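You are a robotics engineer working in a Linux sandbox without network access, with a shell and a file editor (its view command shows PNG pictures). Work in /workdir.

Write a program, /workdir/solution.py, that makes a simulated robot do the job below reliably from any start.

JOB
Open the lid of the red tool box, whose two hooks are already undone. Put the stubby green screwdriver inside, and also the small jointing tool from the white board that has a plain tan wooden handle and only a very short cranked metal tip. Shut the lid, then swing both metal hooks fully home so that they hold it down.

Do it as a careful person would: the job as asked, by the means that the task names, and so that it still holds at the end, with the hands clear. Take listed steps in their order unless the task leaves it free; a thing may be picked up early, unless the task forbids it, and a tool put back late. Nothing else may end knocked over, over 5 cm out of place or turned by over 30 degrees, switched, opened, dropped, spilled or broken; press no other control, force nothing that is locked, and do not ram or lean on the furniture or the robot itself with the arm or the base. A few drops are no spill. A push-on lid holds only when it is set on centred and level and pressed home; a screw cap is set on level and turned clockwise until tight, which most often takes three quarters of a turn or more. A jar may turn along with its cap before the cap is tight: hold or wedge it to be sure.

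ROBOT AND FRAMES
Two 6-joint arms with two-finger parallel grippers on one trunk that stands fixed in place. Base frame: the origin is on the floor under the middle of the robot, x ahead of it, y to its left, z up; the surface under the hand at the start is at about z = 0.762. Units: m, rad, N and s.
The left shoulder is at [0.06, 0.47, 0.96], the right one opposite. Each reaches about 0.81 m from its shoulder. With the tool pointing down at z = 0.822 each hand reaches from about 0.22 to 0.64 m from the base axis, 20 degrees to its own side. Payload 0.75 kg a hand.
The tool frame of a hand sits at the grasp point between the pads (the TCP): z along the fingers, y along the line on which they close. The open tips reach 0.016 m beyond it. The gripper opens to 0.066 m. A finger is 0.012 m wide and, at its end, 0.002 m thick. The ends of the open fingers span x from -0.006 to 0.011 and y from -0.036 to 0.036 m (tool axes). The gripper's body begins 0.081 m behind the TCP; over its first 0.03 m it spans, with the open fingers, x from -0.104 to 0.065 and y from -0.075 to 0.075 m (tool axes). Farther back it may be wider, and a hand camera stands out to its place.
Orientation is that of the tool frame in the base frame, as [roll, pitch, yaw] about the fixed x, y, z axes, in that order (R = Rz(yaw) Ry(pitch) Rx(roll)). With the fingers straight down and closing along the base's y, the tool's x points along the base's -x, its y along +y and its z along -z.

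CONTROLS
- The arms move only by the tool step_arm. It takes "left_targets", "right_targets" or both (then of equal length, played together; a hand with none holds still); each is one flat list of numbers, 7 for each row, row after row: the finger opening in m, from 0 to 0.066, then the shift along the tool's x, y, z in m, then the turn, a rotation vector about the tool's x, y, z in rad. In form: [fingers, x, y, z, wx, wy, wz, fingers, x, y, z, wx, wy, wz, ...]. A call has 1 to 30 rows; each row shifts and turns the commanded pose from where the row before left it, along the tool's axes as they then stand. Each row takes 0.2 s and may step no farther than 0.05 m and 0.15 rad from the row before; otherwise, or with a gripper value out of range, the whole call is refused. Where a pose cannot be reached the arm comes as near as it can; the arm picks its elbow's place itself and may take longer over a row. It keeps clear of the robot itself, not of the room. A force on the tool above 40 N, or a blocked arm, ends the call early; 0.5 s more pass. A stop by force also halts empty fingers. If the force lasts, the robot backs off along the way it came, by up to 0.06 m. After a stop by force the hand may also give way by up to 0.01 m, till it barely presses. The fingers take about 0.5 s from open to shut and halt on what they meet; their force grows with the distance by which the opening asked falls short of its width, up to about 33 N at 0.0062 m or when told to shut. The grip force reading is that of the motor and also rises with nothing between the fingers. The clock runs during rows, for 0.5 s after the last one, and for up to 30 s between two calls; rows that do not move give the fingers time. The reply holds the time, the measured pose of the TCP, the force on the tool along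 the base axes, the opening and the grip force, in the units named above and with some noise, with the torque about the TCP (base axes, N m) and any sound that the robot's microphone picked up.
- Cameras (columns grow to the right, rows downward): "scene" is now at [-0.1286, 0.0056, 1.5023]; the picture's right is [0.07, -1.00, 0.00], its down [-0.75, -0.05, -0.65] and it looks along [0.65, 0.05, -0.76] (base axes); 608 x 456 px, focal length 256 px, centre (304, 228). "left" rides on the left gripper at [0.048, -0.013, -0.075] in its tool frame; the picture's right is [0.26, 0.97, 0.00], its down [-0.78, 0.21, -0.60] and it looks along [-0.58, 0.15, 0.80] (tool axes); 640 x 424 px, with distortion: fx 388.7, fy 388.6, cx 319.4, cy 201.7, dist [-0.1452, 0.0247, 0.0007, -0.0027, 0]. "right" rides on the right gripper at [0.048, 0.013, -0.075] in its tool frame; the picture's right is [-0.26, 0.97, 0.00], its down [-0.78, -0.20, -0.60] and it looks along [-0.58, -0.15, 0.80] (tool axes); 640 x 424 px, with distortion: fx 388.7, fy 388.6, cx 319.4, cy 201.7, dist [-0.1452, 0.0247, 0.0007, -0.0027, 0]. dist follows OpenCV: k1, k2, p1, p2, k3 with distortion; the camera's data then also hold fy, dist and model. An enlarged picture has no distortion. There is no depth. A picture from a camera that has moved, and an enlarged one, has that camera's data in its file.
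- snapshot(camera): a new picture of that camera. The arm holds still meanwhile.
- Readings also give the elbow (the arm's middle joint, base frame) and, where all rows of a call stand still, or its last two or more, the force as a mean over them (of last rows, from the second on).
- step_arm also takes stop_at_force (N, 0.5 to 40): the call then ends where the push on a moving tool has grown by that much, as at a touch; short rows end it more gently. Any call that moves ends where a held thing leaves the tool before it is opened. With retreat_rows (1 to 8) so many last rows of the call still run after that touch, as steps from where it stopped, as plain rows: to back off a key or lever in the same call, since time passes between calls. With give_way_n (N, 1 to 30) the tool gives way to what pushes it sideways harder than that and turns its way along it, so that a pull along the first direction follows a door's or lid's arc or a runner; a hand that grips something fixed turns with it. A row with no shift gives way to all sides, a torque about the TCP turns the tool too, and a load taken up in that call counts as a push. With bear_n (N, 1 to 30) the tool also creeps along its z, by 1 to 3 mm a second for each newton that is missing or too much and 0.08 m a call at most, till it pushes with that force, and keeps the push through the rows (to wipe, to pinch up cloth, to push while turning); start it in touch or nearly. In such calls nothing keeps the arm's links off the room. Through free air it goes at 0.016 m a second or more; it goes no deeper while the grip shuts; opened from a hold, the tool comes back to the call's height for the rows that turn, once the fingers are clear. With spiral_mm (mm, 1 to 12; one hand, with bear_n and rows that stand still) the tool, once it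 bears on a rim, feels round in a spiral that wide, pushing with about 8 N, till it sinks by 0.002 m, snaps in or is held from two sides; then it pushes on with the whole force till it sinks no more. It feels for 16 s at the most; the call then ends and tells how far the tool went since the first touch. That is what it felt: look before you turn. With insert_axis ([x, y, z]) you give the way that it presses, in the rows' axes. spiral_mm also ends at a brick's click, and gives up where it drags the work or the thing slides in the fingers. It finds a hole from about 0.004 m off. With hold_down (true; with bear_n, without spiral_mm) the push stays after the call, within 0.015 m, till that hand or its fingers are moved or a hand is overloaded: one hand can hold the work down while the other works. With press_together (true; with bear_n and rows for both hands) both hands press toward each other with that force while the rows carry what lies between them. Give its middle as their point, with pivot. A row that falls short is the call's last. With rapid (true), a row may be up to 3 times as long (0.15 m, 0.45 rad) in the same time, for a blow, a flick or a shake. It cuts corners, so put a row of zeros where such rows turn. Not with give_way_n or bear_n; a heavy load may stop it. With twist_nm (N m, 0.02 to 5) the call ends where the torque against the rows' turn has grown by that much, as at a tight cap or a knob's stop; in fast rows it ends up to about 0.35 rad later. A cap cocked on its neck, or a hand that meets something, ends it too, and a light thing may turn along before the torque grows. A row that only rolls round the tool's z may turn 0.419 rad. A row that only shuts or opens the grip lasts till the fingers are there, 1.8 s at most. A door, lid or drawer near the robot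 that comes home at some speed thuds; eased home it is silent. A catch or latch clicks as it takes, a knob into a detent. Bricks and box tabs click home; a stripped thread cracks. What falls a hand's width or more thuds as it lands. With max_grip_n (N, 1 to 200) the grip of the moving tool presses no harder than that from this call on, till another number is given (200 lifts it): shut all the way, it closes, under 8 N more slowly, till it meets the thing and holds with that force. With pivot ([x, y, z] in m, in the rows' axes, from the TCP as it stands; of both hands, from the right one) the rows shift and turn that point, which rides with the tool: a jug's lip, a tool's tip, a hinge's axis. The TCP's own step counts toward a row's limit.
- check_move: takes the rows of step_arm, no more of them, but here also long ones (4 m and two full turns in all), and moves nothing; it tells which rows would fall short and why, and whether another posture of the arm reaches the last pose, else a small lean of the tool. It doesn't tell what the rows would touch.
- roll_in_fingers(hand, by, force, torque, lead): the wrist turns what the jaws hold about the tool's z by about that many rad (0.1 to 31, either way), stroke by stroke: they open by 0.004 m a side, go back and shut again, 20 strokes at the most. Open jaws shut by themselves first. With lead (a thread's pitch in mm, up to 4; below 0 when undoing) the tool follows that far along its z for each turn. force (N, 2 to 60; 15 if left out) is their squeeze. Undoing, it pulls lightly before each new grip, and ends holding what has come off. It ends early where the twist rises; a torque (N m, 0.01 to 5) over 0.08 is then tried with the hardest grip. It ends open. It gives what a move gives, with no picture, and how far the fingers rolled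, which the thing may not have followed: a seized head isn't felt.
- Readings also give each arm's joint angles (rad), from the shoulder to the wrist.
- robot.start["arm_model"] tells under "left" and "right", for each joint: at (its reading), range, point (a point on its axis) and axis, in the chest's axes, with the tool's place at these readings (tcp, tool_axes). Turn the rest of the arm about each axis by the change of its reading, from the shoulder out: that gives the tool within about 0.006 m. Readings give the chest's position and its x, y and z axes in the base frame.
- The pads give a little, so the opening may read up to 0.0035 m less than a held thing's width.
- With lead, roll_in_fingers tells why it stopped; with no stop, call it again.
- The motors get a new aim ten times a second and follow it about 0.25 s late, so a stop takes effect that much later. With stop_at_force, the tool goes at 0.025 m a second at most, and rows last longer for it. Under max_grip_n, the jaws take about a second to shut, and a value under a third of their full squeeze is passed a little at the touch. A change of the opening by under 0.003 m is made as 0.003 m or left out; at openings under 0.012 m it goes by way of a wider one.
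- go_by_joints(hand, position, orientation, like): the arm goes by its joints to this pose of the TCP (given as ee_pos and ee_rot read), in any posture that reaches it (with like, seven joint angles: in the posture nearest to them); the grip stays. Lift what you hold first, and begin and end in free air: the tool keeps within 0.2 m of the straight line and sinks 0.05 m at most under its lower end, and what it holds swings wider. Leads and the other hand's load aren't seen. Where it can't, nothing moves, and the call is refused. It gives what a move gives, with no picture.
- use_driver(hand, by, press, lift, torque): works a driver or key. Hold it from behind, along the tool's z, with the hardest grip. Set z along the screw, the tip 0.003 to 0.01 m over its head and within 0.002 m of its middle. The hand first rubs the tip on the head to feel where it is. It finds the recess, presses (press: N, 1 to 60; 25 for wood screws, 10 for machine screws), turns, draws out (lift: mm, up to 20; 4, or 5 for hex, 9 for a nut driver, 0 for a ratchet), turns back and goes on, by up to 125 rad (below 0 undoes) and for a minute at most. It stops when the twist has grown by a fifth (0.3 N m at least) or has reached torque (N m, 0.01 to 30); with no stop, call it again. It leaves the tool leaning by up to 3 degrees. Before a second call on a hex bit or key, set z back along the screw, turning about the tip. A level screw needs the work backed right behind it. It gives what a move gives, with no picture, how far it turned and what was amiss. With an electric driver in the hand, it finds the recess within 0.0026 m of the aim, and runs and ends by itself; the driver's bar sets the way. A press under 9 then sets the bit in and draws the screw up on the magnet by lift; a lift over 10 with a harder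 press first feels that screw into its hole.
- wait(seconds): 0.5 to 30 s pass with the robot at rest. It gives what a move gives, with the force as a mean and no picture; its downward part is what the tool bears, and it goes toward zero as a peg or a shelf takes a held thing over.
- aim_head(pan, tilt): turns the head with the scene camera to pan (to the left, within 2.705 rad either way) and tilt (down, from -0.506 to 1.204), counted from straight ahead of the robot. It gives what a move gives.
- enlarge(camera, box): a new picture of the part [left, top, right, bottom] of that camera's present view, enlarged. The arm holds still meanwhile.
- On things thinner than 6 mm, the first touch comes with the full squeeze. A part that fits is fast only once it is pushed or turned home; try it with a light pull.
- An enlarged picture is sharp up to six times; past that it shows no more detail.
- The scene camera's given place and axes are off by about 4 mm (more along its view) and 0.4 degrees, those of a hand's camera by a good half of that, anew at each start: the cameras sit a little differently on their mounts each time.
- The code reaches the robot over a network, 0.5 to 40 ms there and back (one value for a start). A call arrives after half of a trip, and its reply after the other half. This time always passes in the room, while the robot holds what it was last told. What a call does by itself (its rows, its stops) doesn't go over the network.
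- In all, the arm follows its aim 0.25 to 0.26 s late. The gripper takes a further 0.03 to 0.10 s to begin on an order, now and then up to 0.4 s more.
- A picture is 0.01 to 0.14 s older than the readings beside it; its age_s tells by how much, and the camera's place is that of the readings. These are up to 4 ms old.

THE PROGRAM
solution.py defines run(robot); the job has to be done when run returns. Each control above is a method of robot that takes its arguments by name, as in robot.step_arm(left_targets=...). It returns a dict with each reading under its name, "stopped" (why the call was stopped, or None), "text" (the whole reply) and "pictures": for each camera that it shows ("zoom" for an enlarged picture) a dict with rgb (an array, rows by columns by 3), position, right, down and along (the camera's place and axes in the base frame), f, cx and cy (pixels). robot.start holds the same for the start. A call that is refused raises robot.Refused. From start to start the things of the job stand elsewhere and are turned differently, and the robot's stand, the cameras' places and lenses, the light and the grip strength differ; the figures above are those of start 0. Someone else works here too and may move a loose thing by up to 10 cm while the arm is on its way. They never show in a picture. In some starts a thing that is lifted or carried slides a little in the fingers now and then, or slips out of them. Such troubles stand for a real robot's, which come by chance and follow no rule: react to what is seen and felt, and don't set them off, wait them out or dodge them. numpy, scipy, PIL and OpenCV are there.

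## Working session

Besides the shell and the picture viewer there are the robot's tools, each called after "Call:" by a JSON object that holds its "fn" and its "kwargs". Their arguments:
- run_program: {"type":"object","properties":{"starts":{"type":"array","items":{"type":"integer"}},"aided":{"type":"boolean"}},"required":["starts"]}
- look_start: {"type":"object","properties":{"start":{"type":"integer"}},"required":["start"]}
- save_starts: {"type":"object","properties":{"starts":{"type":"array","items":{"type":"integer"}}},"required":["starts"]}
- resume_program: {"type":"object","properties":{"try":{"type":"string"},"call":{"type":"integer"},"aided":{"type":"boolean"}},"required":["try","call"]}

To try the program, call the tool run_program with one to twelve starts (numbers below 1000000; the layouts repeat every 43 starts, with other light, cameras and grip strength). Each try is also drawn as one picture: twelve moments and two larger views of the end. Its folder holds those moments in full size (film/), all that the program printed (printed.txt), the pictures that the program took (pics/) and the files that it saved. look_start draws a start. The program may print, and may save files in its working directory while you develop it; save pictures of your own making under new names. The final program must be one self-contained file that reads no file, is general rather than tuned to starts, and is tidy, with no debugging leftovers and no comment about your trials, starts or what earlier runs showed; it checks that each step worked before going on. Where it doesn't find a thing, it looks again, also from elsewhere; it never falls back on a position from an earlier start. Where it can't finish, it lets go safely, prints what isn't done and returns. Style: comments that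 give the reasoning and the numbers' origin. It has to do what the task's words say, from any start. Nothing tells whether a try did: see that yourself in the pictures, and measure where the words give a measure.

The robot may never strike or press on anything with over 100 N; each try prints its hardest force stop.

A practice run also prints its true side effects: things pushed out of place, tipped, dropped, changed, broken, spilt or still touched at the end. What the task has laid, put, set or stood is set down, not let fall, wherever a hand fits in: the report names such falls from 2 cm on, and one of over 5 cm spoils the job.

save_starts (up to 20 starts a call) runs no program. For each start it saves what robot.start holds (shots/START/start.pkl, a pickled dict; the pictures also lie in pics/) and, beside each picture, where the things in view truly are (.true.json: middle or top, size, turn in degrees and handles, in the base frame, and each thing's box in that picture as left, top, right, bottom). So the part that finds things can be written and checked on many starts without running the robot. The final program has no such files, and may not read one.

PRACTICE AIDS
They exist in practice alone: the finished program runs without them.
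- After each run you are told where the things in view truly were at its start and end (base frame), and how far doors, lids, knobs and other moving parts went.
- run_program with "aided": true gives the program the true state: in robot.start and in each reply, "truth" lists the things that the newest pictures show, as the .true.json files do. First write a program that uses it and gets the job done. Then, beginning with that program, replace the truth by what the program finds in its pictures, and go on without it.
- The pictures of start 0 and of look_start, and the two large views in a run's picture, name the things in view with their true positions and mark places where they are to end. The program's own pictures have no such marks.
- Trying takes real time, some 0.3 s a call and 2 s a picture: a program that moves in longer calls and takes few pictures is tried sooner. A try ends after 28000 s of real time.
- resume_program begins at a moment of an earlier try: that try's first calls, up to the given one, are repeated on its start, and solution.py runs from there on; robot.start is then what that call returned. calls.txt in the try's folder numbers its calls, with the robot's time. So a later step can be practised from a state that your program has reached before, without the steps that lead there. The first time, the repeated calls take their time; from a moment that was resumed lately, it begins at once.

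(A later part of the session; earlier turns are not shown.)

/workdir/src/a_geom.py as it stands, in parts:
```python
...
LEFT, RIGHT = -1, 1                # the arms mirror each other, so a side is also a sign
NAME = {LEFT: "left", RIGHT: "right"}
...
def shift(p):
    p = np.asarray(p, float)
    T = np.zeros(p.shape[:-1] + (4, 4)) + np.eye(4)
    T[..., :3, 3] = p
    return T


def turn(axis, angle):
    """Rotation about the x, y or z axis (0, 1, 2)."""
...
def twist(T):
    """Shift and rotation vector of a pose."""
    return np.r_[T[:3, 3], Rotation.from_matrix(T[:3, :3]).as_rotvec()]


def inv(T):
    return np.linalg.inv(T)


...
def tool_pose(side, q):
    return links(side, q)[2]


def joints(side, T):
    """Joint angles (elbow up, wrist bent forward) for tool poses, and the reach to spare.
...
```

```bash
cd /workdir; cat dev/err1.py dev/feas.py dev/e1.py dev/e2.py dev/e3.py tab.py; python tab.py | head -50; nproc; free -g
```

```text
from fit0 import *
def jac(h,q):
    p0,R0=fk(h,q);J=[]
    for k in range(6):
        p,R=fk(h,q+np.eye(6)[k]*1e-6);J.append(np.r_[p-p0,rotvec(R@R0.T)]/1e-6)
    return np.array(J).T
out=pickle.load(open('err.pkl','rb'))
for s in(8,6,9,13):
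    for h in('right','left'):
        E=[e for e in out if e[0]==s and e[1]==h and e[7]>0.6*e[8]]
        sig=np.r_[[.04]*6,[.002]*3,[.004]*3,[.0005]*3]
        A=np.diag(1/sig**2);b=np.zeros(15);rows=[]
        for e in E:
            _,_,q,tcp,R,dl,cov,*_=e
            M=np.zeros((6,15));M[:,:6]=jac(h,q);M[:3,6:9]=R;M[3:,9:12]=R;M[:3,12:15]=np.eye(3)
            W=np.linalg.inv(cov+np.diag([.001]*3+[.003]*3)**2);A+=M.T@W@M;b+=M.T@W@dl;rows.append((M,dl,W))
        x=np.linalg.solve(A,b);res=np.array([dl-M@x for M,dl,W in rows])
        print(s,h,'dq',np.degrees(x[:6]).round(1),'cam',(x[6:9]*1000).round(1),'res mm',(res[:,:3].std(0)*1000).round(1),'deg',np.degrees(res[:,3:].std(0)).round(2),'chi2',np.mean([r@W@r for r,(M,dl,W) in zip(res,rows)]).round(1))
log=pickle.load(open('../runs/008_start6/log.pkl','rb'));ims=[]
for e in (log[4],log[12]):
    p=e['pic'];h=e['hand'];cp,cR=camtool(h);im=(255*(p['rgb']/255.)**0.6).astype(np.uint8)
    for s in(-1,1):
        for x in(-0.006,0,0.011):
            for z in(0.016,0):
                u,v=project(p,np.array([x,s*0.033,z]),cp,cR);cv2.circle(im,(int(u),int(v)),2,(0,255,0) if z else (255,255,0),-1)
    im[cv2.morphologyEx(finger_mask(p,h,0.066),cv2.MORPH_GRADIENT,np.ones((2,2)))>0]=(0,255,255)
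    ims.append(im)
montage(ims,2)
import sys,time;sys.path.insert(0,'../src')
from a_geom import *
from util import true_box,start_truth
def boxT(s):
    c,B=true_box(s);T=shift(c);T[:3,:3]=B;return T
DOWN=turn(1,np.pi)
def handle(box,room,side,end):
    b,a0,a1,flip,y=grid(degrees(-50,50,10),degrees(-40,40,10),degrees(-30,50,10),[0,np.pi],[-0.025,0,0.025])
    t=np.linspace(0,1,7);th=t*end;a=a0[:,None]+(a1-a0)[:,None]*t
    P=box@lid_pose(th)@shift([0,0,BAR_Z])@slide(1,y)[:,None]@turn(1,a)@turn(0,b)[:,None]@DOWN@turn(2,flip+np.pi/2)[:,None]@slide(2,0.002)
    P=np.concatenate([P[:,:1]@slide(2,-0.07),P,P[:,-1:]@slide(2,-0.07)],1);th=np.r_[0,th,end]
    r=rate(side,P,[0.04,0.04]+[0.012]*5+[0.04,0.04],[room+box_solids(box,x,handle=False) for x in th])
    sc=r-0.002*np.abs(a1-a0)-0.001*(a0**2+a1**2+b**2);i=np.argmax(sc)
    return 'r%5.1f b%3.0f a%3.0f %3.0f f%d'%(r[i]*1000,*np.degrees([b[i],a0[i],a1[i]]),flip[i]>0) if r[i]>0 else '-'*22
def fork(box,room,side,t0):
    b,p0,p1,flip,y=grid(degrees(-50,50,10),degrees(-10,30,10),degrees(10,55,15),[0,np.pi],[-0.16,-0.13,-0.08,0.08,0.13,0.16])
    t=np.linspace(0,1,7);th=t0+t*(LID_OPEN-t0);a=p0[:,None]+(p1-p0)[:,None]*t
    P=box@lid_pose(th)@shift([HALF_W,0,(RIM+LID_TOP)/2])@slide(1,y)[:,None]@turn(1,a+np.pi/2)@turn(0,b)[:,None]@DOWN@turn(2,flip+np.pi/2)[:,None]@slide(2,0.02)
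    P=np.concatenate([P[:,:1]@slide(2,-0.07),P,P[:,-1:]@slide(2,-0.07)],1);th=np.r_[t0,th,LID_OPEN]
    r=rate(side,P,[0.066]*9,[room+box_solids(box,x) for x in th])
    sc=r-0.001*(p0**2+p1**2+b**2);i=np.argmax(sc)
    return 'r%5.1f b%3.0f p%3.0f %3.0f f%d y%5.2f'%(r[i]*1000,*np.degrees([b[i],p0[i],p1[i]]),flip[i]>0,y[i]) if r[i]>0 else '-'*29
def hook(box,room,side,end):
    be,ga,flip=grid(degrees(-40,70,10),degrees(-10,50,5),[0,np.pi]);al=degrees(0,50,25)[::-1]
    C=place(hook_pose(end,al),[[0.019,end*0.016,0.058]])[:,0];g=0.05
    R=turn(0,-end*be)@turn(1,ga)@DOWN
    P=box@shift(C)@R[:,None]@shift([0,-end*g/2,-0.008])@turn(2,flip)[:,None]@slide(0,-0.003)
    P=np.concatenate([P[:,:1]@slide(2,-0.06),P],1)
    r=rate(side,P,[g]*4,[room+box_solids(box,0,hooks=False)]*4)
    sc=np.minimum(r,0.008)-0.004*(be-0.6)**2;i=np.argmax(sc)
    return 'r%4.1f b%3.0f g%3.0f f%d'%(r[i]*1000,*np.degrees([be[i],ga[i]]),flip[i]>0) if r[i]>0 else '-'*17
if __name__=='__main__':
  for s in range(43):
    box=boxT(s);room=room_solids(start_truth(s)['stubby screwdriver']['centre'][:2]);A=box[0,0]<0
    o=[handle(box,room,sd,np.radians(25) if A else LID_OPEN) for sd in(LEFT,RIGHT)]
    if A:o+=[fork(box,room,sd,np.radians(25)) for sd in(LEFT,RIGHT)]
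    else:
        e=1;o+=[hook(box,room,sd,en) for en in(e,-e) for sd in(LEFT,RIGHT)]
    print('%2d'%s,'A' if A else 'B',' | '.join(o),flush=True)
def run(robot):
    log=[];T=truth(robot.start);c,f,u=boxframe(T)
    L=Arm(robot,'left',log);Rr=Arm(robot,'right',log)
    Rr.go([0.25,-0.55,1.15],D);L.go([0.25,0.55,1.15],D)
    H=np.array(T['tool box lid']['handles'][0]);piv=np.array(T['tool box lid']['pivot'])
    A=Rr; side=-u*np.sign(u[1])
    ax=np.cross(f,UP)
    z0=-(unit(UP*np.cos(0.35)+f*np.sin(0.35))*np.cos(0.4)+side*np.sin(0.4))
    R0=frame(z0,np.cross(ax,z0))
    if R0[:,0]@side<0: R0=R0@np.diag([-1,-1,1])
    G=H+side*0.015
    A.go(G-z0*0.12+UP*0.05,R0);A.show('above');A.snap('above')
    A.go(G-z0*0.06,R0);A.show('near');A.snap('near')
    A.go(G,R0,step=0.015);A.show('at');A.snap('at');p=A.snap('at','scene')['pictures']['scene'];zoom_at(robot,p,G,60)
    A.grip(0.0);A.show('grip');A.snap('grip')
    for k in range(4):
        ps=[]
        for th in np.radians(np.arange(k*10+2,k*10+11,2)):
            ps.append((piv+rot(ax*th)@(G-piv),rot(ax*th*0.6)@R0))
        A.path(ps);A.show('lift');r=A.snap('lift');print(truth(r).get('tool box lid'))
    p=A.snap('at','scene')['pictures']['scene'];zoom_at(robot,p,G,100)
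    A.grip(0.066);r=robot.wait(seconds=2);print(r['text']);r=A.snap('rel','scene');print(truth(r).get('tool box lid'))
    A.go(A.p-A.R[:,2]*0.1);r=robot.wait(seconds=2);r=A.snap('rel','scene');print(truth(r).get('tool box lid'))
    pickle.dump(log,open('log.pkl','wb'))
def run(robot):
    log=[];T=truth(robot.start);c,f,u=boxframe(T);rng=np.random.default_rng(int(abs(c[0]*1e4+c[1]*1e5)))
    L=Arm(robot,'left',log);Rr=Arm(robot,'right',log)
    park={'left':np.array([0.25,0.55,1.15]),'right':np.array([0.25,-0.55,1.15])}
    for A in(Rr,L):jgo(A,park[A.h],D)
    p=L.snap('park','scene')['pictures']['scene'];r=zoom_at(robot,p,c+UP*0.03,95);log.append(dict(tag='zoom',cam='zoom',pic=r['pictures']['zoom']))
    for A in(Rr,L):
        n=0;cp,cR=camtool(A.h)
        while n<7:
            z=unit([rng.normal(0.2,0.5),rng.normal(0,0.5),-1]);a=rng.uniform(0,2*np.pi);R=frame(z,[np.cos(a),np.sin(a),0])
            ray=R@cR@unit([0,-0.22,1])
            if ray[2]>-0.6:continue
            X=c+UP*0.08+u*rng.uniform(-0.15,0.15);P=X-ray*rng.uniform(0.3,0.42)-R@cp
            if P[2]<1.06 or abs(P[1])>0.45 or not okq(*ik(A.h,P,R)):continue
            jgo(A,P,R);A.r=robot.wait(seconds=0.5);A.show();A.snap('view');n+=1
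        jgo(A,park[A.h],D)
    if abs(c[0]-0.377)<0.002:
      for z,y in (([0,-1,-0.2],[1,0,0.3]),([0,-1,-0.2],[-0.3,0,1])):
        R=frame(z,np.array(y,float));P=np.array([0.08,-0.06,1.15]);print(ik('left',P,R))
        jgo(L,P,R)
        for g in(0.066,0.0):
            L.grip(g);p=L.snap('g','scene')['pictures']['scene'];r=zoom_at(robot,p,P-R[:,2]*0.09,110);log.append(dict(tag='gz',cam='zoom',pic=r['pictures']['zoom'],read={k:v for k,v in L.r.items() if k!='pictures'}))
    pickle.dump(log,open('log.pkl','wb'))
def run(robot):
    log=[];T=truth(robot.start);c,f,u=boxframe(T)
    L=Arm(robot,'left',log);Rr=Arm(robot,'right',log)
    jgo(L,np.array([0.25,0.55,1.15]),D);A=Rr
    S=np.array([0.06,-0.47,0.96]);v=unit([1,0.15,0.26])
    for d in(0.56,0.585,0.595,0.602,0.59,0.57):
        jgo(A,S+v*d-UP*0.2,D) if d==0.56 else A.go(S+v*d-UP*0.2,D,step=0.005)
        p,R=A.meas();print(d,((p-A.p)*1000).round(1),A.r['right_force'],A.r['stopped'])
    A.go(A.p+UP*0.15-np.array([0.15,0,0]))
    H=np.array(T['tool box lid']['handles'][0]);side=-u*np.sign(u[1])
    z0=-(UP*np.cos(0.4)+side*np.sin(0.4));R0=frame(z0,f)
    if R0[:,0]@side<0: R0=R0@np.diag([-1,-1,1])
    G=H+z0*0.004
    jgo(A,G+UP*0.12,R0);A.go(G,step=0.015);A.go(A.p+G-A.meas()[0]);A.grip(0.0)
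    def rep(t):
        r=robot.snapshot(camera='scene');T=truth(r);b=T['tool box'];print(t,b['centre'],b['yaw'],b['tilt'],T['tool box lid']['now'],A.r['right_force'],A.r['right_torque'],A.r['right_grip_width'],((A.meas()[0]-A.p)*1000).round(1))
    rep('grip')
    A.go(A.p+[-0.035,0,0],step=0.005);rep('pull35')
    A.go(A.p,rot(UP*0.3)@A.R,turn=0.03);rep('turn17')
    A.go(A.p+[0.035,0,0],rot(-UP*0.3)@A.R,step=0.004);rep('back')
    A.go(A.p+[-0.035,0,0],rot(UP*0.3)@A.R,step=0.004);rep('both')
    A.grip(0.05);A.go(A.p+UP*0.08);rep('end')
import json,glob,pickle
for s in range(43):
    th={}
    for c in ['scene','left','right']:
        for t in json.load(open(f'shots/{s}/pics/000_{c}.true.json'))['things']:
            th[t['name']]=t
    d=pickle.load(open(f'shots/{s}/start.pkl','rb'))
    b=th.get('tool box',{});l=th.get('tool box lid',{});sd=th.get('stubby screwdriver',{});j=th.get('short jointer',{})
    hk=[(k[:1],v['now']) for k,v in th.items() if 'hook' in k]
    others=[k for k in th if k not in('tool box','tool box lid','stubby screwdriver','short jointer','lid','emulsion tin') and 'hook' not in k]
    print(s,'box',b.get('centre'),b.get('yaw'),b.get('size'),'piv',l.get('pivot'),'sd',sd.get('centre'),sd.get('yaw'),'j',j.get('centre'),j.get('yaw'),hk,others,d['left_ee_pos'],d['right_ee_pos'])
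0 box [0.407, 0.034, 0.822] 73.0 [0.4, 0.19, 0.12] piv [0.314, 0.062, 0.882] sd [0.38, 0.41, 0.939] -90.0 j [0.674, -0.233, 0.792] 67.0 [] [] [0.3018, 0.1862, 1.1061] [0.2667, -0.1146, 1.1064]
1 box [0.354, -0.129, 0.822] 90.0 [0.4, 0.19, 0.12] piv [0.257, -0.128, 0.882] sd [0.38, 0.21, 0.939] -90.0 j [0.674, -0.433, 0.792] 67.0 [('r', 50.3), ('l', 50.3)] ['tan rag'] [0.2841, 0.0605, 1.1057] [0.338, -0.2469, 1.1072]
2 box [0.449, 0.042, 0.822] -89.0 [0.4, 0.19, 0.12] piv [0.545, 0.044, 0.884] sd [0.38, 0.41, 0.939] -90.0 j [0.674, -0.233, 0.792] 67.0 [('r', 50.2), ('l', 50.9)] [] [0.308, 0.1748, 1.1064] [0.2762, -0.0873, 1.1055]
3 box [0.38, -0.142, 0.822] -84.0 [0.4, 0.19, 0.12] piv [0.477, -0.132, 0.882] sd [0.38, 0.26, 0.939] -90.0 j [0.674, -0.383, 0.792] 67.0 [('r', 50.3), ('l', 50.3)] [] [0.2877, 0.0439, 1.1047] [0.2785, -0.2189, 1.1289]
4 box [0.388, -0.139, 0.822] 69.0 [0.4, 0.19, 0.12] piv [0.298, -0.104, 0.882] sd [0.38, 0.21, 0.939] -90.0 j [0.674, -0.433, 0.792] 67.0 [('l', 50.3)] [] [0.3005, 0.4698, 1.1431] [0.3073, -0.2837, 1.1467]
5 box [0.358, -0.041, 0.822] -107.0 [0.4, 0.19, 0.12] piv [0.451, -0.069, 0.882] sd [0.38, 0.31, 0.939] -90.0 j [0.674, -0.333, 0.792] 67.0 [('r', 50.3), ('l', 50.3)] [] [0.2649, 0.1192, 1.1061] [0.2701, -0.1055, 1.1311]
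6 box [0.415, -0.211, 0.822] 127.0 [0.4, 0.19, 0.12] piv [0.337, -0.269, 0.883] sd [0.43, 0.16, 0.939] -90.0 j [0.724, -0.483, 0.792] 67.0 [] [] [0.3965, 0.4701, 1.1014] [0.3626, -0.379, 1.1073]
7 box [0.378, -0.105, 0.822] -95.0 [0.4, 0.19, 0.12] piv [0.475, -0.114, 0.882] sd [0.38, 0.31, 0.939] -90.0 j [0.674, -0.333, 0.792] 67.0 [('r', 50.3), ('l', 50.3)] ['tan rag'] [0.2804, 0.0766, 1.1051] [0.3403, -0.2437, 1.1062]
8 box [0.377, -0.083, 0.822] -92.0 [0.4, 0.19, 0.12] piv [0.474, -0.086, 0.882] sd [0.38, 0.31, 0.939] -90.0 j [0.674, -0.333, 0.792] 67.0 [('r', 50.3), ('l', 50.3)] [] [0.2793, 0.0803, 1.127] [0.2758, -0.2226, 1.1439]
9 box [0.356, -0.088, 0.822] -96.0 [0.4, 0.19, 0.12] piv [0.452, -0.098, 0.882] sd [0.38, 0.31, 0.939] -90.0 j [0.674, -0.333, 0.792] 67.0 [('r', 50.3), ('l', 50.3)] ['tan rag'] [0.2883, 0.0383, 1.1051] [0.2957, -0.1952, 1.1073]
10 box [0.376, 0.058, 0.822] 51.0 [0.4, 0.19, 0.12] piv [0.3, 0.119, 0.882] sd [0.38, 0.36, 0.939] -90.0 j [0.674, -0.283, 0.792] 67.0 [] [] [0.2645, 0.1193, 1.1063] [0.3965, -0.4697, 1.103]
11 box [0.384, 0.049, 0.822] -78.0 [0.4, 0.19, 0.12] piv [0.479, 0.07, 0.882] sd [0.38, 0.41, 0.939] -90.0 j [0.674, -0.233, 0.792] 67.0 [('r', 50.3), ('l', 50.3)] [] [0.3019, 0.1852, 1.1062] [0.274, -0.0957, 1.1061]
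12 box [0.407, -0.103, 0.822] -115.0 [0.4, 0.19, 0.12] piv [0.495, -0.144, 0.883] sd [0.38, 0.31, 0.939] -90.0 j [0.674, -0.333, 0.792] 67.0 [('r', 50.4), ('l', 50.2)] [] [0.2787, 0.0814, 1.1057] [0.3141, -0.1632, 1.1065]
13 box [0.443, -0.073, 0.822] 85.0 [0.4, 0.19, 0.12] piv [0.346, -0.064, 0.882] sd [0.38, 0.31, 0.939] -90.0 j [0.674, -0.333, 0.792] 67.0 [] [] [0.2702, 0.1058, 1.1061] [0.2998, -0.1893, 1.1067]
14 box [0.325, -0.052, 0.822] -89.0 [0.4, 0.19, 0.12] piv [0.422, -0.051, 0.882] sd [0.38, 0.31, 0.939] -90.0 j [0.674, -0.333, 0.792] 67.0 [('r', 50.3), ('l', 50.3)] ['tan rag'] [0.2714, 0.1019, 1.1055] [0.3367, -0.2486, 1.107]
15 box [0.404, -0.068, 0.822] 103.0 [0.4, 0.19, 0.12] piv [0.31, -0.09, 0.882] sd [0.38, 0.31, 0.939] -90.0 j [0.674, -0.333, 0.792] 67.0 [] [] [0.2805, 0.0747, 1.1051] [0.3035, -0.1829, 1.107]
16 box [0.393, -0.154, 0.822] -61.0 [0.4, 0.19, 0.12] piv [0.478, -0.107, 0.883] sd [0.38, 0.26, 0.939] -90.0 j [0.674, -0.383, 0.792] 67.0 [('r', 50.0), ('l', 50.8)] [] [0.3004, 0.4704, 1.1583] [0.2926, -0.299, 1.1794]
17 box [0.387, -0.084, 0.822] -98.0 [0.4, 0.19, 0.12] piv [0.483, -0.097, 0.882] sd [0.38, 0.31, 0.939] -90.0 j [0.674, -0.333, 0.792] 67.0 [('r', 50.3), ('l', 50.3)] [] [0.2841, 0.061, 1.1057] [0.2929, -0.1994, 1.1069]
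18 box [0.436, -0.023, 0.822] -88.0 [0.4, 0.19, 0.12] piv [0.533, -0.019, 0.883] sd [0.38, 0.31, 0.939] -90.0 j [0.674, -0.333, 0.792] 67.0 [('r', 50.0), ('l', 50.9)] [] [0.2737, 0.098, 1.1055] [0.315, -0.1629, 1.1058]
19 box [0.373, -0.114, 0.822] -96.0 [0.4, 0.19, 0.12] piv [0.469, -0.125, 0.882] sd [0.38, 0.31, 0.939] -90.0 j [0.674, -0.333, 0.792] 67.0 [('r', 50.3), ('l', 50.3)] [] [0.3005, 0.4698, 1.1522] [0.2861, -0.2093, 1.1562]
20 box [0.446, -0.123, 0.822] 103.0 [0.4, 0.19, 0.12] piv [0.351, -0.144, 0.882] sd [0.48, 0.21, 0.939] -90.0 j [0.774, -0.433, 0.792] 67.0 [] [] [0.2881, 0.0356, 1.1054] [0.2973, -0.1923, 1.1065]
21 box [0.412, -0.232, 0.822] 69.0 [0.4, 0.19, 0.12] piv [0.321, -0.198, 0.882] sd [0.38, 0.11, 0.939] -90.0 j [0.674, -0.533, 0.792] 67.0 [('l', 50.3)] [] [0.3006, 0.4698, 1.1576] [0.2961, -0.4135, 1.1972]
22 box [0.365, -0.04, 0.822] -109.0 [0.4, 0.19, 0.12] piv [0.457, -0.072, 0.882] sd [0.38, 0.31, 0.939] -90.0 j [0.674, -0.333, 0.792] 67.0 [('r', 50.3), ('l', 50.3)] ['tan rag'] [0.2632, 0.1226, 1.106] [0.316, -0.1612, 1.1069]
23 box [0.366, -0.136, 0.822] 69.0 [0.4, 0.19, 0.12] piv [0.276, -0.101, 0.882] sd [0.38, 0.21, 0.939] -90.0 j [0.674, -0.433, 0.792] 67.0 [('r', 50.3), ('l', 50.3)] ['tan rag'] [0.397, 0.4703, 1.1248] [0.3631, -0.3725, 1.1292]
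24 box [0.411, -0.056, 0.823] -73.0 [0.4, 0.19, 0.12] piv [0.503, -0.027, 0.884] sd [0.38, 0.26, 0.939] -90.0 j [0.674, -0.383, 0.792] 67.0 [('r', 50.0), ('l', 50.4)] ['tan rag'] [0.2778, 0.0837, 1.1056] [0.3614, -0.2808, 1.1071]
25 box [0.445, -0.15, 0.822] 80.0 [0.4, 0.19, 0.12] piv [0.349, -0.133, 0.882] sd [0.38, 0.21, 0.939] -90.0 j [0.674, -0.433, 0.792] 67.0 [('l', 50.1)] [] [0.3967, 0.4703, 1.1028] [0.3797, -0.3198, 1.1071]
26 box [0.434, -0.039, 0.822] -92.0 [0.4, 0.19, 0.12] piv [0.531, -0.042, 0.883] sd [0.38, 0.31, 0.939] -90.0 j [0.674, -0.333, 0.792] 67.0 [('r', 50.0), ('l', 50.7)] [] [0.2764, 0.0895, 1.1063] [0.3065, -0.1784, 1.1419]
27 box [0.406, -0.111, 0.822] -79.0 [0.4, 0.19, 0.12] piv [0.501, -0.092, 0.883] sd [0.38, 0.26, 0.939] -90.0 j [0.674, -0.383, 0.792] 67.0 [('r', 50.3), ('l', 51.1)] [] [0.2834, 0.0634, 1.1052] [0.3161, -0.2747, 1.1076]
28 box [0.391, -0.041, 0.822] -100.0 [0.4, 0.19, 0.12] piv [0.487, -0.058, 0.882] sd [0.38, 0.31, 0.939] -90.0 j [0.674, -0.333, 0.792] 67.0 [('r', 50.3), ('l', 50.3)] [] [0.2824, 0.0674, 1.1048] [0.2652, -0.1179, 1.1064]
29 box [0.407, -0.062, 0.822] 98.0 [0.4, 0.19, 0.12] piv [0.311, -0.076, 0.882] sd [0.38, 0.31, 0.939] -90.0 j [0.674, -0.333, 0.792] 67.0 [] [] [0.2811, 0.0751, 1.1057] [0.3117, -0.168, 1.107]
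30 box [0.32, -0.05, 0.822] -89.0 [0.4, 0.19, 0.12] piv [0.417, -0.049, 0.882] sd [0.38, 0.26, 0.939] -90.0 j [0.674, -0.383, 0.792] 67.0 [('r', 50.3), ('l', 50.3)] ['tan rag'] [0.2866, 0.0456, 1.1056] [0.309, -0.1725, 1.1064]
31 box [0.416, 0.043, 0.822] -95.0 [0.4, 0.19, 0.12] piv [0.513, 0.034, 0.882] sd [0.38, 0.41, 0.939] -90.0 j [0.674, -0.233, 0.792] 67.0 [('r', 50.3), ('l', 50.3)] [] [0.2927, 0.1998, 1.1065] [0.2814, -0.0698, 1.1052]
32 box [0.345, -0.066, 0.822] -74.0 [0.4, 0.19, 0.12] piv [0.438, -0.039, 0.882] sd [0.38, 0.31, 0.939] -90.0 j [0.674, -0.333, 0.792] 67.0 [('r', 50.3), ('l', 50.3)] ['tan rag'] [0.278, 0.085, 1.1053] [0.2947, -0.1972, 1.1071]
33 box [0.361, -0.089, 0.822] -67.0 [0.4, 0.19, 0.12] piv [0.45, -0.052, 0.882] sd [0.38, 0.31, 0.939] -90.0 j [0.674, -0.333, 0.792] 67.0 [('r', 50.3), ('l', 50.3)] [] [0.3975, 0.4703, 1.1343] [0.2935, -0.1993, 1.1392]
34 box [0.365, -0.082, 0.822] 112.0 [0.4, 0.19, 0.12] piv [0.275, -0.119, 0.883] sd [0.38, 0.26, 0.939] -90.0 j [0.674, -0.383, 0.792] 67.0 [('r', 50.2)] [] [0.2785, 0.0825, 1.106] [0.2899, -0.2042, 1.1078]
35 box [0.419, -0.084, 0.822] 101.0 [0.4, 0.19, 0.12] piv [0.323, -0.102, 0.882] sd [0.38, 0.31, 0.939] -90.0 j [0.674, -0.333, 0.792] 67.0 [] [] [0.2803, 0.0762, 1.1049] [0.2923, -0.2007, 1.1068]
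36 box [0.36, 0.052, 0.822] 73.0 [0.4, 0.19, 0.12] piv [0.267, 0.081, 0.882] sd [0.38, 0.41, 0.939] -90.0 j [0.674, -0.233, 0.792] 67.0 [('l', 50.3)] ['tan rag'] [0.3154, 0.1619, 1.1065] [0.2812, -0.0718, 1.1054]
37 box [0.358, 0.018, 0.822] -106.0 [0.4, 0.19, 0.12] piv [0.451, -0.008, 0.882] sd [0.38, 0.36, 0.939] -90.0 j [0.674, -0.283, 0.792] 67.0 [('r', 50.3), ('l', 50.3)] ['tan rag'] [0.2606, 0.1277, 1.106] [0.284, -0.0603, 1.1053]
38 box [0.373, -0.072, 0.822] -89.0 [0.4, 0.19, 0.12] piv [0.47, -0.07, 0.882] sd [0.38, 0.26, 0.939] -90.0 j [0.674, -0.383, 0.792] 67.0 [('r', 50.3), ('l', 50.3)] [] [0.289, 0.0314, 1.105] [0.2991, -0.1896, 1.1065]
39 box [0.413, -0.161, 0.822] 110.0 [0.4, 0.19, 0.12] piv [0.322, -0.194, 0.882] sd [0.38, 0.26, 0.939] -90.0 j [0.674, -0.383, 0.792] 67.0 [] [] [0.2863, 0.0488, 1.1053] [0.2936, -0.1983, 1.1067]
40 box [0.417, -0.069, 0.822] 81.0 [0.4, 0.19, 0.12] piv [0.321, -0.053, 0.882] sd [0.38, 0.31, 0.939] -90.0 j [0.674, -0.333, 0.792] 67.0 [] [] [0.2847, 0.06, 1.1051] [0.289, -0.2052, 1.1069]
41 box [0.39, 0.016, 0.822] -79.0 [0.4, 0.19, 0.12] piv [0.485, 0.035, 0.882] sd [0.38, 0.41, 0.939] -90.0 j [0.674, -0.233, 0.792] 67.0 [('r', 50.3), ('l', 50.3)] [] [0.2635, 0.1215, 1.1061] [0.2698, -0.1066, 1.1059]
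42 box [0.347, -0.074, 0.822] -96.0 [0.4, 0.19, 0.12] piv [0.443, -0.084, 0.882] sd [0.38, 0.31, 0.939] -90.0 j [0.674, -0.333, 0.792] 67.0 [('r', 50.3), ('l', 50.3)] ['tan rag'] [0.2861, 0.051, 1.1055] [0.2958, -0.1946, 1.1065]
2
               total        used        free      shared  buff/cache   available
Mem:               3           0           3           0           0           3
Swap:              0           0           0
```

View /workdir/start0/pics/000_scene.png

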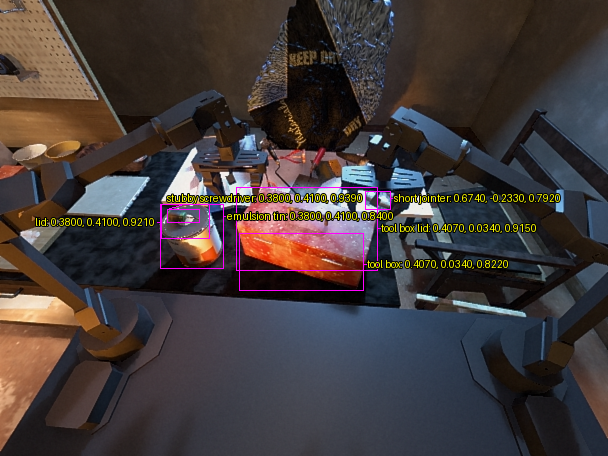

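```bash
cd /workdir; ls runs/005_start2/pics runs/006_start2/pics runs/007_start8/pics runs/008_start6/pics | grep png | head -80; cat mont.py; cat runs/009_start25/calls.txt | head -20; ls runs/009_start25; cat shots/8/pics/000_scene.true.json
```

```text
000_left.png
000_right.png
000_scene.png
001_zoom.png
002_zoom.png
003_zoom.png
004_zoom.png
005_zoom.png
000_left.png
000_right.png
000_scene.png
008_scene.png
009_zoom.png
010_zoom.png
012_right.png
013_zoom.png
000_left.png
000_right.png
000_scene.png
005_right.png
007_right.png
010_right.png
011_scene.png
012_zoom.png
014_right.png
016_right.png
018_right.png
021_right.png
023_right.png
024_scene.png
025_zoom.png
028_scene.png
031_scene.png
000_left.png
000_right.png
000_scene.png
003_scene.png
004_zoom.png
008_right.png
012_right.png
016_right.png
023_right.png
028_right.png
032_right.png
035_right.png
041_left.png
045_left.png
050_left.png
054_left.png
060_left.png
067_left.png
072_left.png
import sys,cv2,numpy as np
# usage: mont.py out cols [scale] files...
out=sys.argv[1]; cols=int(sys.argv[2]); sc=float(sys.argv[3]); fs=sys.argv[4:]
ims=[]
for f in fs:
    im=cv2.imread(f); im=cv2.resize(im,None,fx=sc,fy=sc,interpolation=cv2.INTER_AREA if sc<1 else cv2.INTER_CUBIC)
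    cv2.putText(im,'/'.join(f.split('/')[-3:]).replace('pics/','').replace('film/',''),(4,14),0,0.45,(0,255,255),1)
    ims.append(im)
H=max(i.shape[0] for i in ims);W=max(i.shape[1] for i in ims)
rows=(len(ims)+cols-1)//cols
M=np.zeros((rows*H,cols*W,3),np.uint8)
for k,i in enumerate(ims): M[k//cols*H:k//cols*H+i.shape[0],k%cols*W:k%cols*W+i.shape[1]]=i
cv2.imwrite(out,M)
1 1.8 s step_arm
2 4.5 s step_arm
3 6.2 s step_arm
4 7.2 s step_arm
5 8.2 s step_arm
6 9.3 s step_arm
7 10.8 s step_arm
8 12.8 s step_arm
9 16.3 s step_arm
10 18.4 s step_arm
11 19.2 s step_arm
12 20.3 s step_arm
13 20.3 s snapshot
14 22.3 s step_arm
15 22.3 s snapshot
16 24.8 s step_arm
17 24.9 s snapshot
18 27.2 s step_arm
19 27.2 s snapshot
20 29.6 s step_arm
calls.txt
film
film.png
pics
printed.txt
solution.py
{"time_s": 0.0, "things": [{"name": "tool box lid", "centre": [0.377, -0.083, 0.915], "handles": [[0.377, -0.083, 0.956]], "moves": "turns", "axis": [0.03, 1.0, 0.0], "pivot": [0.474, -0.086, 0.882], "now": -0.0, "shut_open": [0.0, 105.0], "box": [294, 191, 430, 262]}, {"name": "stubby screwdriver", "centre": [0.38, 0.31, 0.939], "size": [0.095, 0.036, 0.033], "yaw": -90.0, "tilt": 0, "foot_top_z": [0.923, 0.956], "handles": [[0.38, 0.336, 0.939]], "box": [228, 193, 256, 206]}, {"name": "tool box", "centre": [0.377, -0.083, 0.822], "size": [0.4, 0.19, 0.12], "yaw": -92.0, "tilt": 0, "foot_top_z": [0.762, 0.882], "box": [294, 240, 424, 280]}, {"name": "short jointer", "centre": [0.674, -0.333, 0.792], "size": [0.156, 0.081, 0.026], "yaw": 67.0, "tilt": 2, "foot_top_z": [0.776, 0.807], "box": [401, 184, 434, 208]}, {"name": "right tool box hook", "centre": [0.268, -0.222, 0.869], "handles": [[0.258, -0.238, 0.879]], "moves": "turns", "axis": [1.0, -0.03, 0.0], "pivot": [0.272, -0.19, 0.854], "now":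 50.3, "shut_open": [0.0, 80.0], "box": [388, 258, 415, 270]}, {"name": "left tool box hook", "centre": [0.277, 0.063, 0.869], "handles": [[0.268, 0.08, 0.879]], "moves": "turns", "axis": [-1.0, 0.03, 0.0], "pivot": [0.28, 0.03, 0.854], "now": 50.3, "shut_open": [0.0, 80.0], "box": [301, 240, 324, 255]}, {"name": "lid", "centre": [0.38, 0.31, 0.921], "size": [0.147, 0.147, 0.004], "yaw": -90.0, "tilt": 0, "foot_top_z": [0.92, 0.923], "box": [222, 189, 264, 220]}, {"name": "emulsion tin", "centre": [0.38, 0.31, 0.84], "size": [0.148, 0.148, 0.157], "yaw": -90.0, "tilt": 0, "foot_top_z": [0.762, 0.919], "box": [220, 190, 271, 249]}]}
```

```bash
cd /workdir; python mont.py view/a.png 3 0.9 runs/005_start2/pics/00[1-5]_zoom.png runs/006_start2/pics/009_zoom.png runs/006_start2/pics/010_zoom.png runs/006_start2/pics/012_right.png runs/006_start2/pics/013_zoom.png
```

```text
(no output)
```

View /workdir/view/a.png

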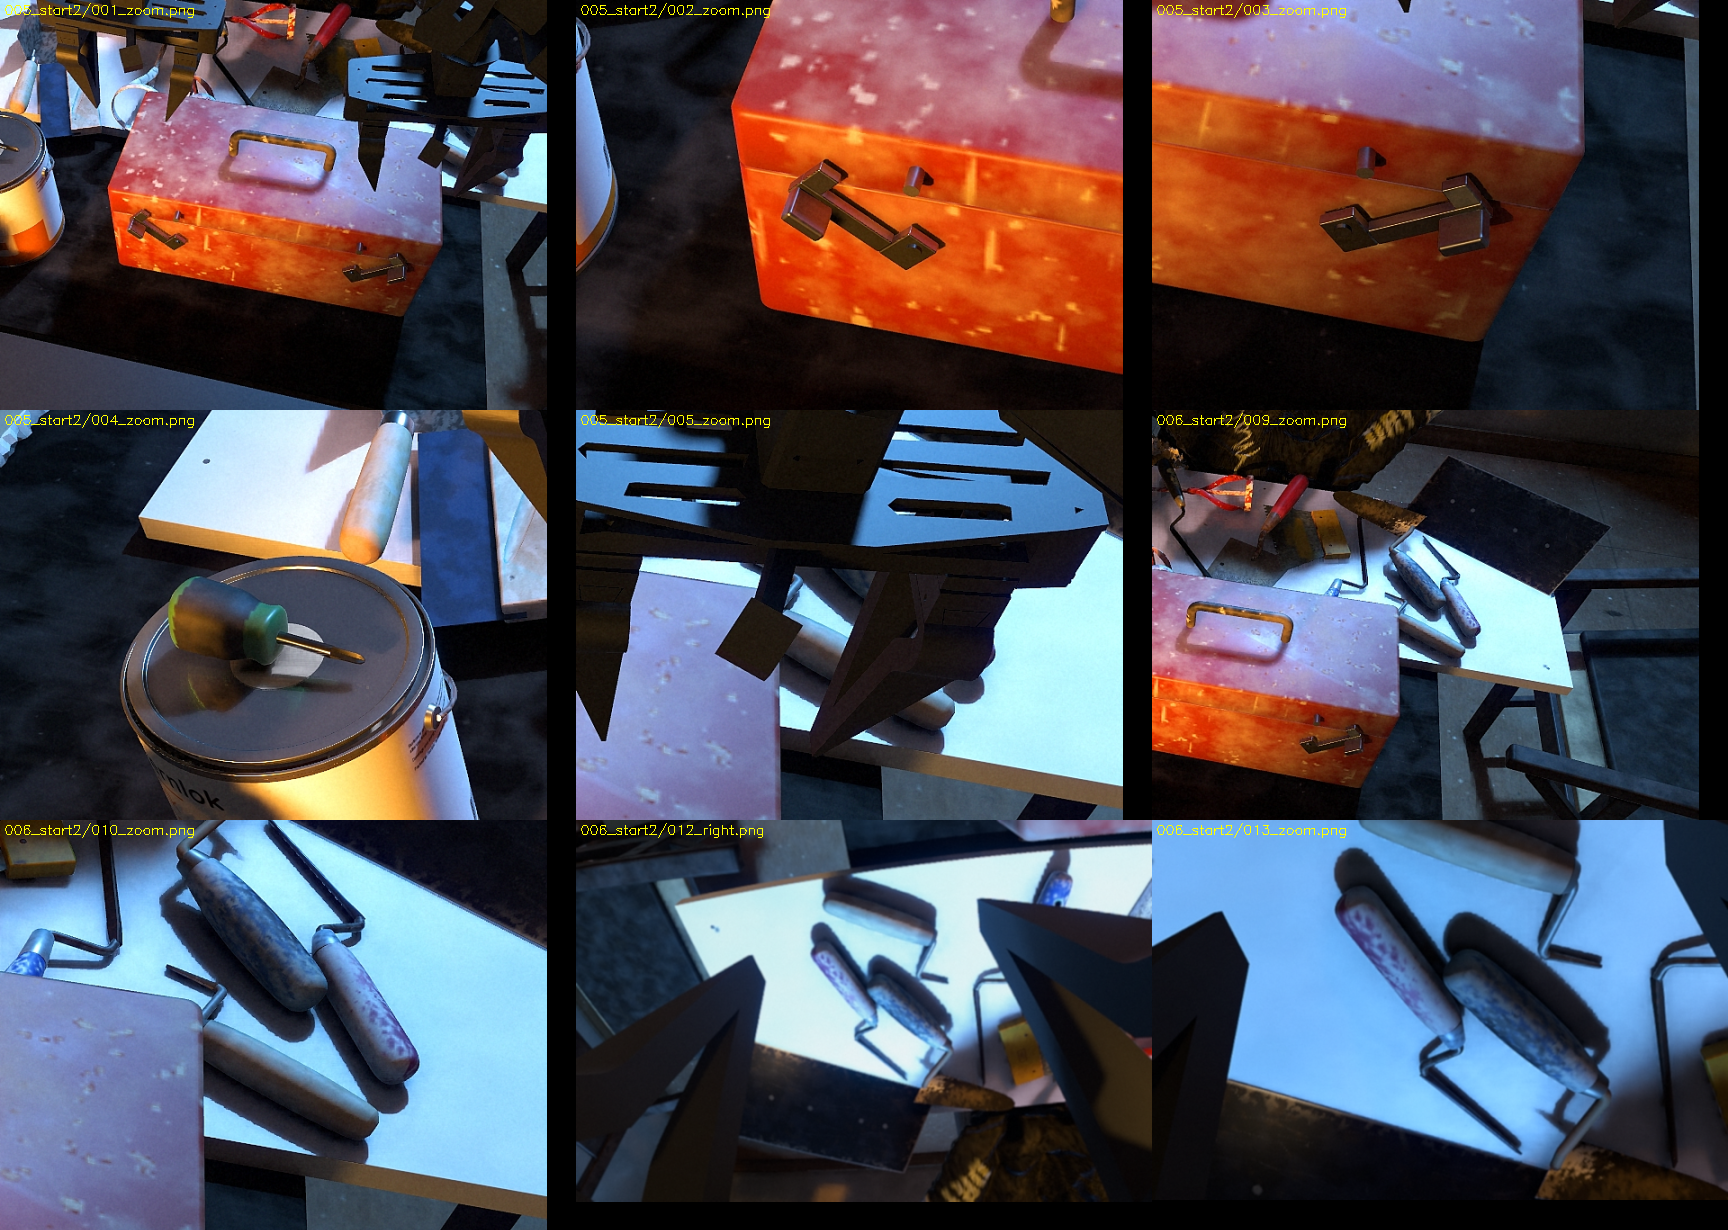

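```bash
cd /workdir; cat > dev/e4.py <<'EOF'

import pickle
def run(robot):
    r=robot.start;log=[];rng=np.random.default_rng(1)
    def meas(side):
        T=shift(r[NAME[side]+'_ee_pos']);T[:3,:3]=Rotation.from_euler('xyz',r[NAME[side]+'_ee_rot']).as_matrix();return T
    def qm(side): return np.delete(r[NAME[side]+'_joint angles'],2)
    aim={s:meas(s) for s in(LEFT,RIGHT)};qc={s:joints(s,aim[s])[0] for s in aim}
    def go(q1,rate_):
        nonlocal r
        n=int(max(np.abs(q1[s]-qc[s]).max() for s in q1)/rate_)+1;rows={s:[] for s in q1};q0=dict(qc)
        for s in q1:
            for t in np.linspace(0,1,n+1)[1:]:
                T=tool_pose(s,qc[s]+(q1[s]-qc[s])*t);rows[s].append([0.066,*twist(inv(aim[s])@T)]);aim[s]=T
            qc[s]=q1[s]
        for i in range(0,n,30):
            r=robot.step_arm(**{NAME[s]+'_targets':np.ravel(rows[s][i:i+30]).tolist() for s in q1})
            if r['stopped']:print('STOP',r['stopped'])
        for s in q1:log.append((s,q0[s],q1[s],qm(s),rate_,r[NAME[s]+'_force'],r[NAME[s]+'_torque']))
    DOWN=turn(1,np.pi)
    go({s:joints(s,shift([0.3,-0.4*s,1.12])@DOWN)[0] for s in aim},0.04)
    for k in range(70):
        q1={}
        for s in aim:
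            for _ in range(5000):
                big=k%3==0
                q=qc[s]+rng.normal(size=6)*(np.array([.3,.3,.3,.4,.4,.5]) if big else 0.06)
                T=tool_pose(s,q);q2,sp=joints(s,T)
                if sp>0.015 and np.abs(q2-q).max()<1e-6 and 1.0<T[2,3]<1.2 and T[0,3]>0.25 and 0.25<-s*T[1,3]<0.6 and T[2,2]<-0.4:break
            else:q=qc[s]
            q1[s]=q
        go(q1,0.04 if k%3<2 else 0.012)
        if k%10==0:
            r=robot.wait(seconds=1.5)
            print('creep',[(qm(s)-log[-2+i][3]).round(4).tolist() for i,s in enumerate(aim)])
    pickle.dump(log,open('log.pkl','wb'))
EOF
cat src/a_geom.py dev/e4.py > solution.py
```

```text
(no output)
```

Call:
{"fn": "run_program", "kwargs": {"starts": [14,21,3]}}

```text
start 14: the program ran to its end; ended at 197 s after 79 calls; force stops 0; side effects: none; picture: runs/010_start14/film.png
truly, at the start (base frame, m): tool box lid middle [0.325, -0.052, 0.915], turned to -0.0 degrees (shut 0.0, open 105.0); stubby screwdriver middle [0.38, 0.31, 0.939], turned -90.0 degrees; tool box middle [0.325, -0.052, 0.822], turned -89.0 degrees; short jointer middle [0.674, -0.333, 0.792], turned 67.0 degrees; right tool box hook middle [0.223, -0.196, 0.869], turned to 50.3 degrees (shut 0.0, open 80.0); left tool box hook middle [0.219, 0.089, 0.869], turned to 50.3 degrees (shut 0.0, open 80.0); lid middle [0.38, 0.31, 0.921], turned -90.0 degrees; emulsion tin middle [0.38, 0.31, 0.84], turned -90.0 degrees; tan rag middle [0.563, -0.114, 0.765], its own corners [[0.588, -0.022, 0.769], [0.509, -0.144, 0.763], [0.59, -0.202, 0.767], [0.51, -0.082, 0.763]], 62% lying open
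truly, at the end (base frame, m): tool box lid middle [0.325, -0.052, 0.915], turned to -0.0 degrees (shut 0.0, open 105.0); stubby screwdriver middle [0.38, 0.31, 0.939], turned -90.0 degrees; tool box middle [0.325, -0.052, 0.822], turned -89.0 degrees; short jointer middle [0.674, -0.333, 0.792], turned 67.0 degrees; right tool box hook middle [0.223, -0.196, 0.869], turned to 50.3 degrees (shut 0.0, open 80.0); left tool box hook middle [0.219, 0.089, 0.869], turned to 50.3 degrees (shut 0.0, open 80.0); lid middle [0.38, 0.31, 0.921], turned -90.0 degrees; emulsion tin middle [0.38, 0.31, 0.84], turned -90.0 degrees
truly, parts that move: tool box lid turns from 0 (shut) to 105 (open) degrees: -0 at the start, -0 to -0 on the way, -0 at the end; right tool box hook turns from 0 (shut) to 80 (open) degrees: 50.3 at the start, 50.3 to 50.3 on the way, 50.3 at the end; left tool box hook turns from 0 (shut) to 80 (open) degrees: 50.3 at the start, 50.3 to 50.3 on the way, 50.3 at the end; fixings drawer slides from 0 (shut) to 330 (open) mm: 0 at the start, 0 to 0 on the way, 0 at the end
creep [[-0.001, 0.002, 0.002, 0.001, 0.0, 0.0], [0.0, 0.0, -0.004, 0.002, 0.001, 0.0]]
creep [[0.0, -0.001, 0.002, 0.0, 0.0, 0.0], [0.0, -0.001, -0.002, 0.0, 0.0, 0.0]]
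creep [[0.0, 0.0, 0.002, 0.0, 0.0, 0.0], [0.002, 0.002, 0.002, -0.002, 0.0, 0.0]]
creep [[0.002, 0.002, -0.002, -0.001, 0.0, 0.0], [0.002, 0.0, 0.001, 0.0, -0.002, 0.0]]
creep [[-0.002, -0.002, 0.0, -0.001, 0.002, 0.0], [-0.001, -0.004, -0.002, 0.005, -0.004, 0.0]]
creep [[-0.004, -0.003, 0.0, 0.0, -0.002, -0.002], [0.0, 0.0, 0.001, 0.0, -0.002, 0.0]]
creep [[0.0, 0.002, -0.004, 0.0, 0.0, -0.002], [0.0, 0.0, -0.002, 0.002, 0.004, 0.0]]

start 21: the program ran to its end; ended at 197 s after 79 calls; force stops 0; side effects: none; picture: runs/010_start21/film.png
truly, at the start (base frame, m): tool box lid middle [0.412, -0.232, 0.915], turned to -0.0 degrees (shut 0.0, open 105.0); stubby screwdriver middle [0.38, 0.11, 0.939], turned -90.0 degrees; tool box middle [0.412, -0.232, 0.822], turned 69.0 degrees; short jointer middle [0.674, -0.533, 0.792], turned 67.0 degrees; left tool box hook middle [0.459, -0.403, 0.869], turned to 50.3 degrees (shut 0.0, open 80.0); lid middle [0.38, 0.11, 0.921], turned -90.0 degrees
truly, at the end (base frame, m): tool box lid middle [0.412, -0.232, 0.915], turned to -0.0 degrees (shut 0.0, open 105.0); stubby screwdriver middle [0.38, 0.11, 0.939], turned -90.0 degrees; tool box middle [0.412, -0.232, 0.822], turned 69.0 degrees; short jointer middle [0.674, -0.533, 0.792], turned 67.0 degrees; lid middle [0.38, 0.11, 0.921], turned -90.0 degrees; emulsion tin middle [0.38, 0.11, 0.84], turned -90.0 degrees; tan rag middle [0.563, -0.314, 0.765], its own corners [[0.588, -0.222, 0.769], [0.509, -0.344, 0.763], [0.59, -0.402, 0.767], [0.51, -0.282, 0.763]], 62% lying open
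truly, parts that move: tool box lid turns from 0 (shut) to 105 (open) degrees: -0 at the start, -0 to -0 on the way, -0 at the end; left tool box hook turns from 0 (shut) to 80 (open) degrees: 50.3 at the start, 50.3 to 50.3 on the way, 50.3 at the end
creep [[-0.001, 0.001, 0.002, 0.004, 0.0, 0.0], [0.0, -0.001, -0.002, 0.002, 0.0, 0.0]]
creep [[0.004, -0.002, 0.003, -0.009, -0.002, 0.002], [0.0, -0.002, 0.0, 0.0, 0.0, -0.002]]
creep [[0.0, 0.0, 0.005, -0.006, 0.0, 0.0], [0.002, 0.0, 0.0, 0.0, 0.0, 0.0]]
creep [[0.0, 0.001, -0.002, 0.0, -0.002, 0.0], [0.0, 0.004, 0.002, 0.002, -0.003, 0.0]]
creep [[0.0, -0.003, -0.002, 0.0, 0.0, -0.003], [-0.001, 0.0, 0.0, 0.004, -0.003, 0.0]]
creep [[-0.002, -0.002, -0.001, -0.001, 0.0, 0.0], [0.0, 0.0, 0.001, 0.0, 0.0, 0.0]]
creep [[0.001, 0.0, -0.003, 0.002, 0.0, 0.0], [0.002, 0.0, -0.003, 0.0, 0.003, 0.002]]

start 3: the program ran to its end; ended at 201 s after 79 calls; force stops 0; side effects: none; picture: runs/010_start3/film.png
truly, at the start (base frame, m): tool box lid middle [0.38, -0.142, 0.915], turned to -0.0 degrees (shut 0.0, open 105.0); stubby screwdriver middle [0.38, 0.26, 0.939], turned -90.0 degrees; tool box middle [0.38, -0.142, 0.822], turned -84.0 degrees; short jointer middle [0.674, -0.383, 0.792], turned 67.0 degrees; right tool box hook middle [0.29, -0.294, 0.869], turned to 50.3 degrees (shut 0.0, open 80.0); left tool box hook middle [0.262, -0.01, 0.869], turned to 50.3 degrees (shut 0.0, open 80.0); lid middle [0.38, 0.26, 0.921], turned -90.0 degrees; emulsion tin middle [0.38, 0.26, 0.84], turned -90.0 degrees
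truly, at the end (base frame, m): tool box lid middle [0.38, -0.142, 0.915], turned to -0.0 degrees (shut 0.0, open 105.0); stubby screwdriver middle [0.38, 0.26, 0.939], turned -90.0 degrees; tool box middle [0.38, -0.142, 0.822], turned -84.0 degrees; short jointer middle [0.674, -0.383, 0.792], turned 67.0 degrees; right tool box hook middle [0.29, -0.294, 0.869], turned to 50.3 degrees (shut 0.0, open 80.0); left tool box hook middle [0.262, -0.01, 0.869], turned to 50.3 degrees (shut 0.0, open 80.0); lid middle [0.38, 0.26, 0.921], turned -90.0 degrees; emulsion tin middle [0.38, 0.26, 0.84], turned -90.0 degrees
truly, parts that move: tool box lid turns from 0 (shut) to 105 (open) degrees: -0 at the start, -0 to -0 on the way, -0 at the end; right tool box hook turns from 0 (shut) to 80 (open) degrees: 50.3 at the start, 50.3 to 50.3 on the way, 50.3 at the end; left tool box hook turns from 0 (shut) to 80 (open) degrees: 50.3 at the start, 50.3 to 50.3 on the way, 50.3 at the end; fixings drawer slides from 0 (shut) to 330 (open) mm: 0 at the start, 0 to 0 on the way, 0 at the end
creep [[-0.002, 0.002, 0.001, 0.0, 0.0, 0.002], [-0.004, -0.001, -0.002, 0.002, 0.0, -0.002]]
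creep [[0.002, -0.004, 0.004, -0.005, -0.005, 0.004], [0.0, -0.002, 0.0, 0.0, 0.0, 0.0]]
creep [[0.0, 0.0, 0.002, 0.0, 0.0, 0.0], [0.0, 0.0, 0.002, 0.0, 0.002, 0.0]]
creep [[0.002, 0.0, -0.003, 0.0, 0.0, 0.0], [0.001, 0.0, 0.009, 0.014, -0.007, -0.012]]
creep [[0.0, 0.0, -0.002, 0.0, 0.002, 0.0], [0.0, 0.0, -0.003, 0.0, -0.002, 0.0]]
creep [[-0.002, -0.001, -0.002, 0.0, 0.0, -0.001], [-0.002, 0.0, 0.002, 0.0, -0.003, 0.0]]
creep [[0.002, 0.0, -0.002, 0.002, 0.0, -0.002], [0.003, 0.002, -0.004, 0.0, 0.002, 0.001]]
```

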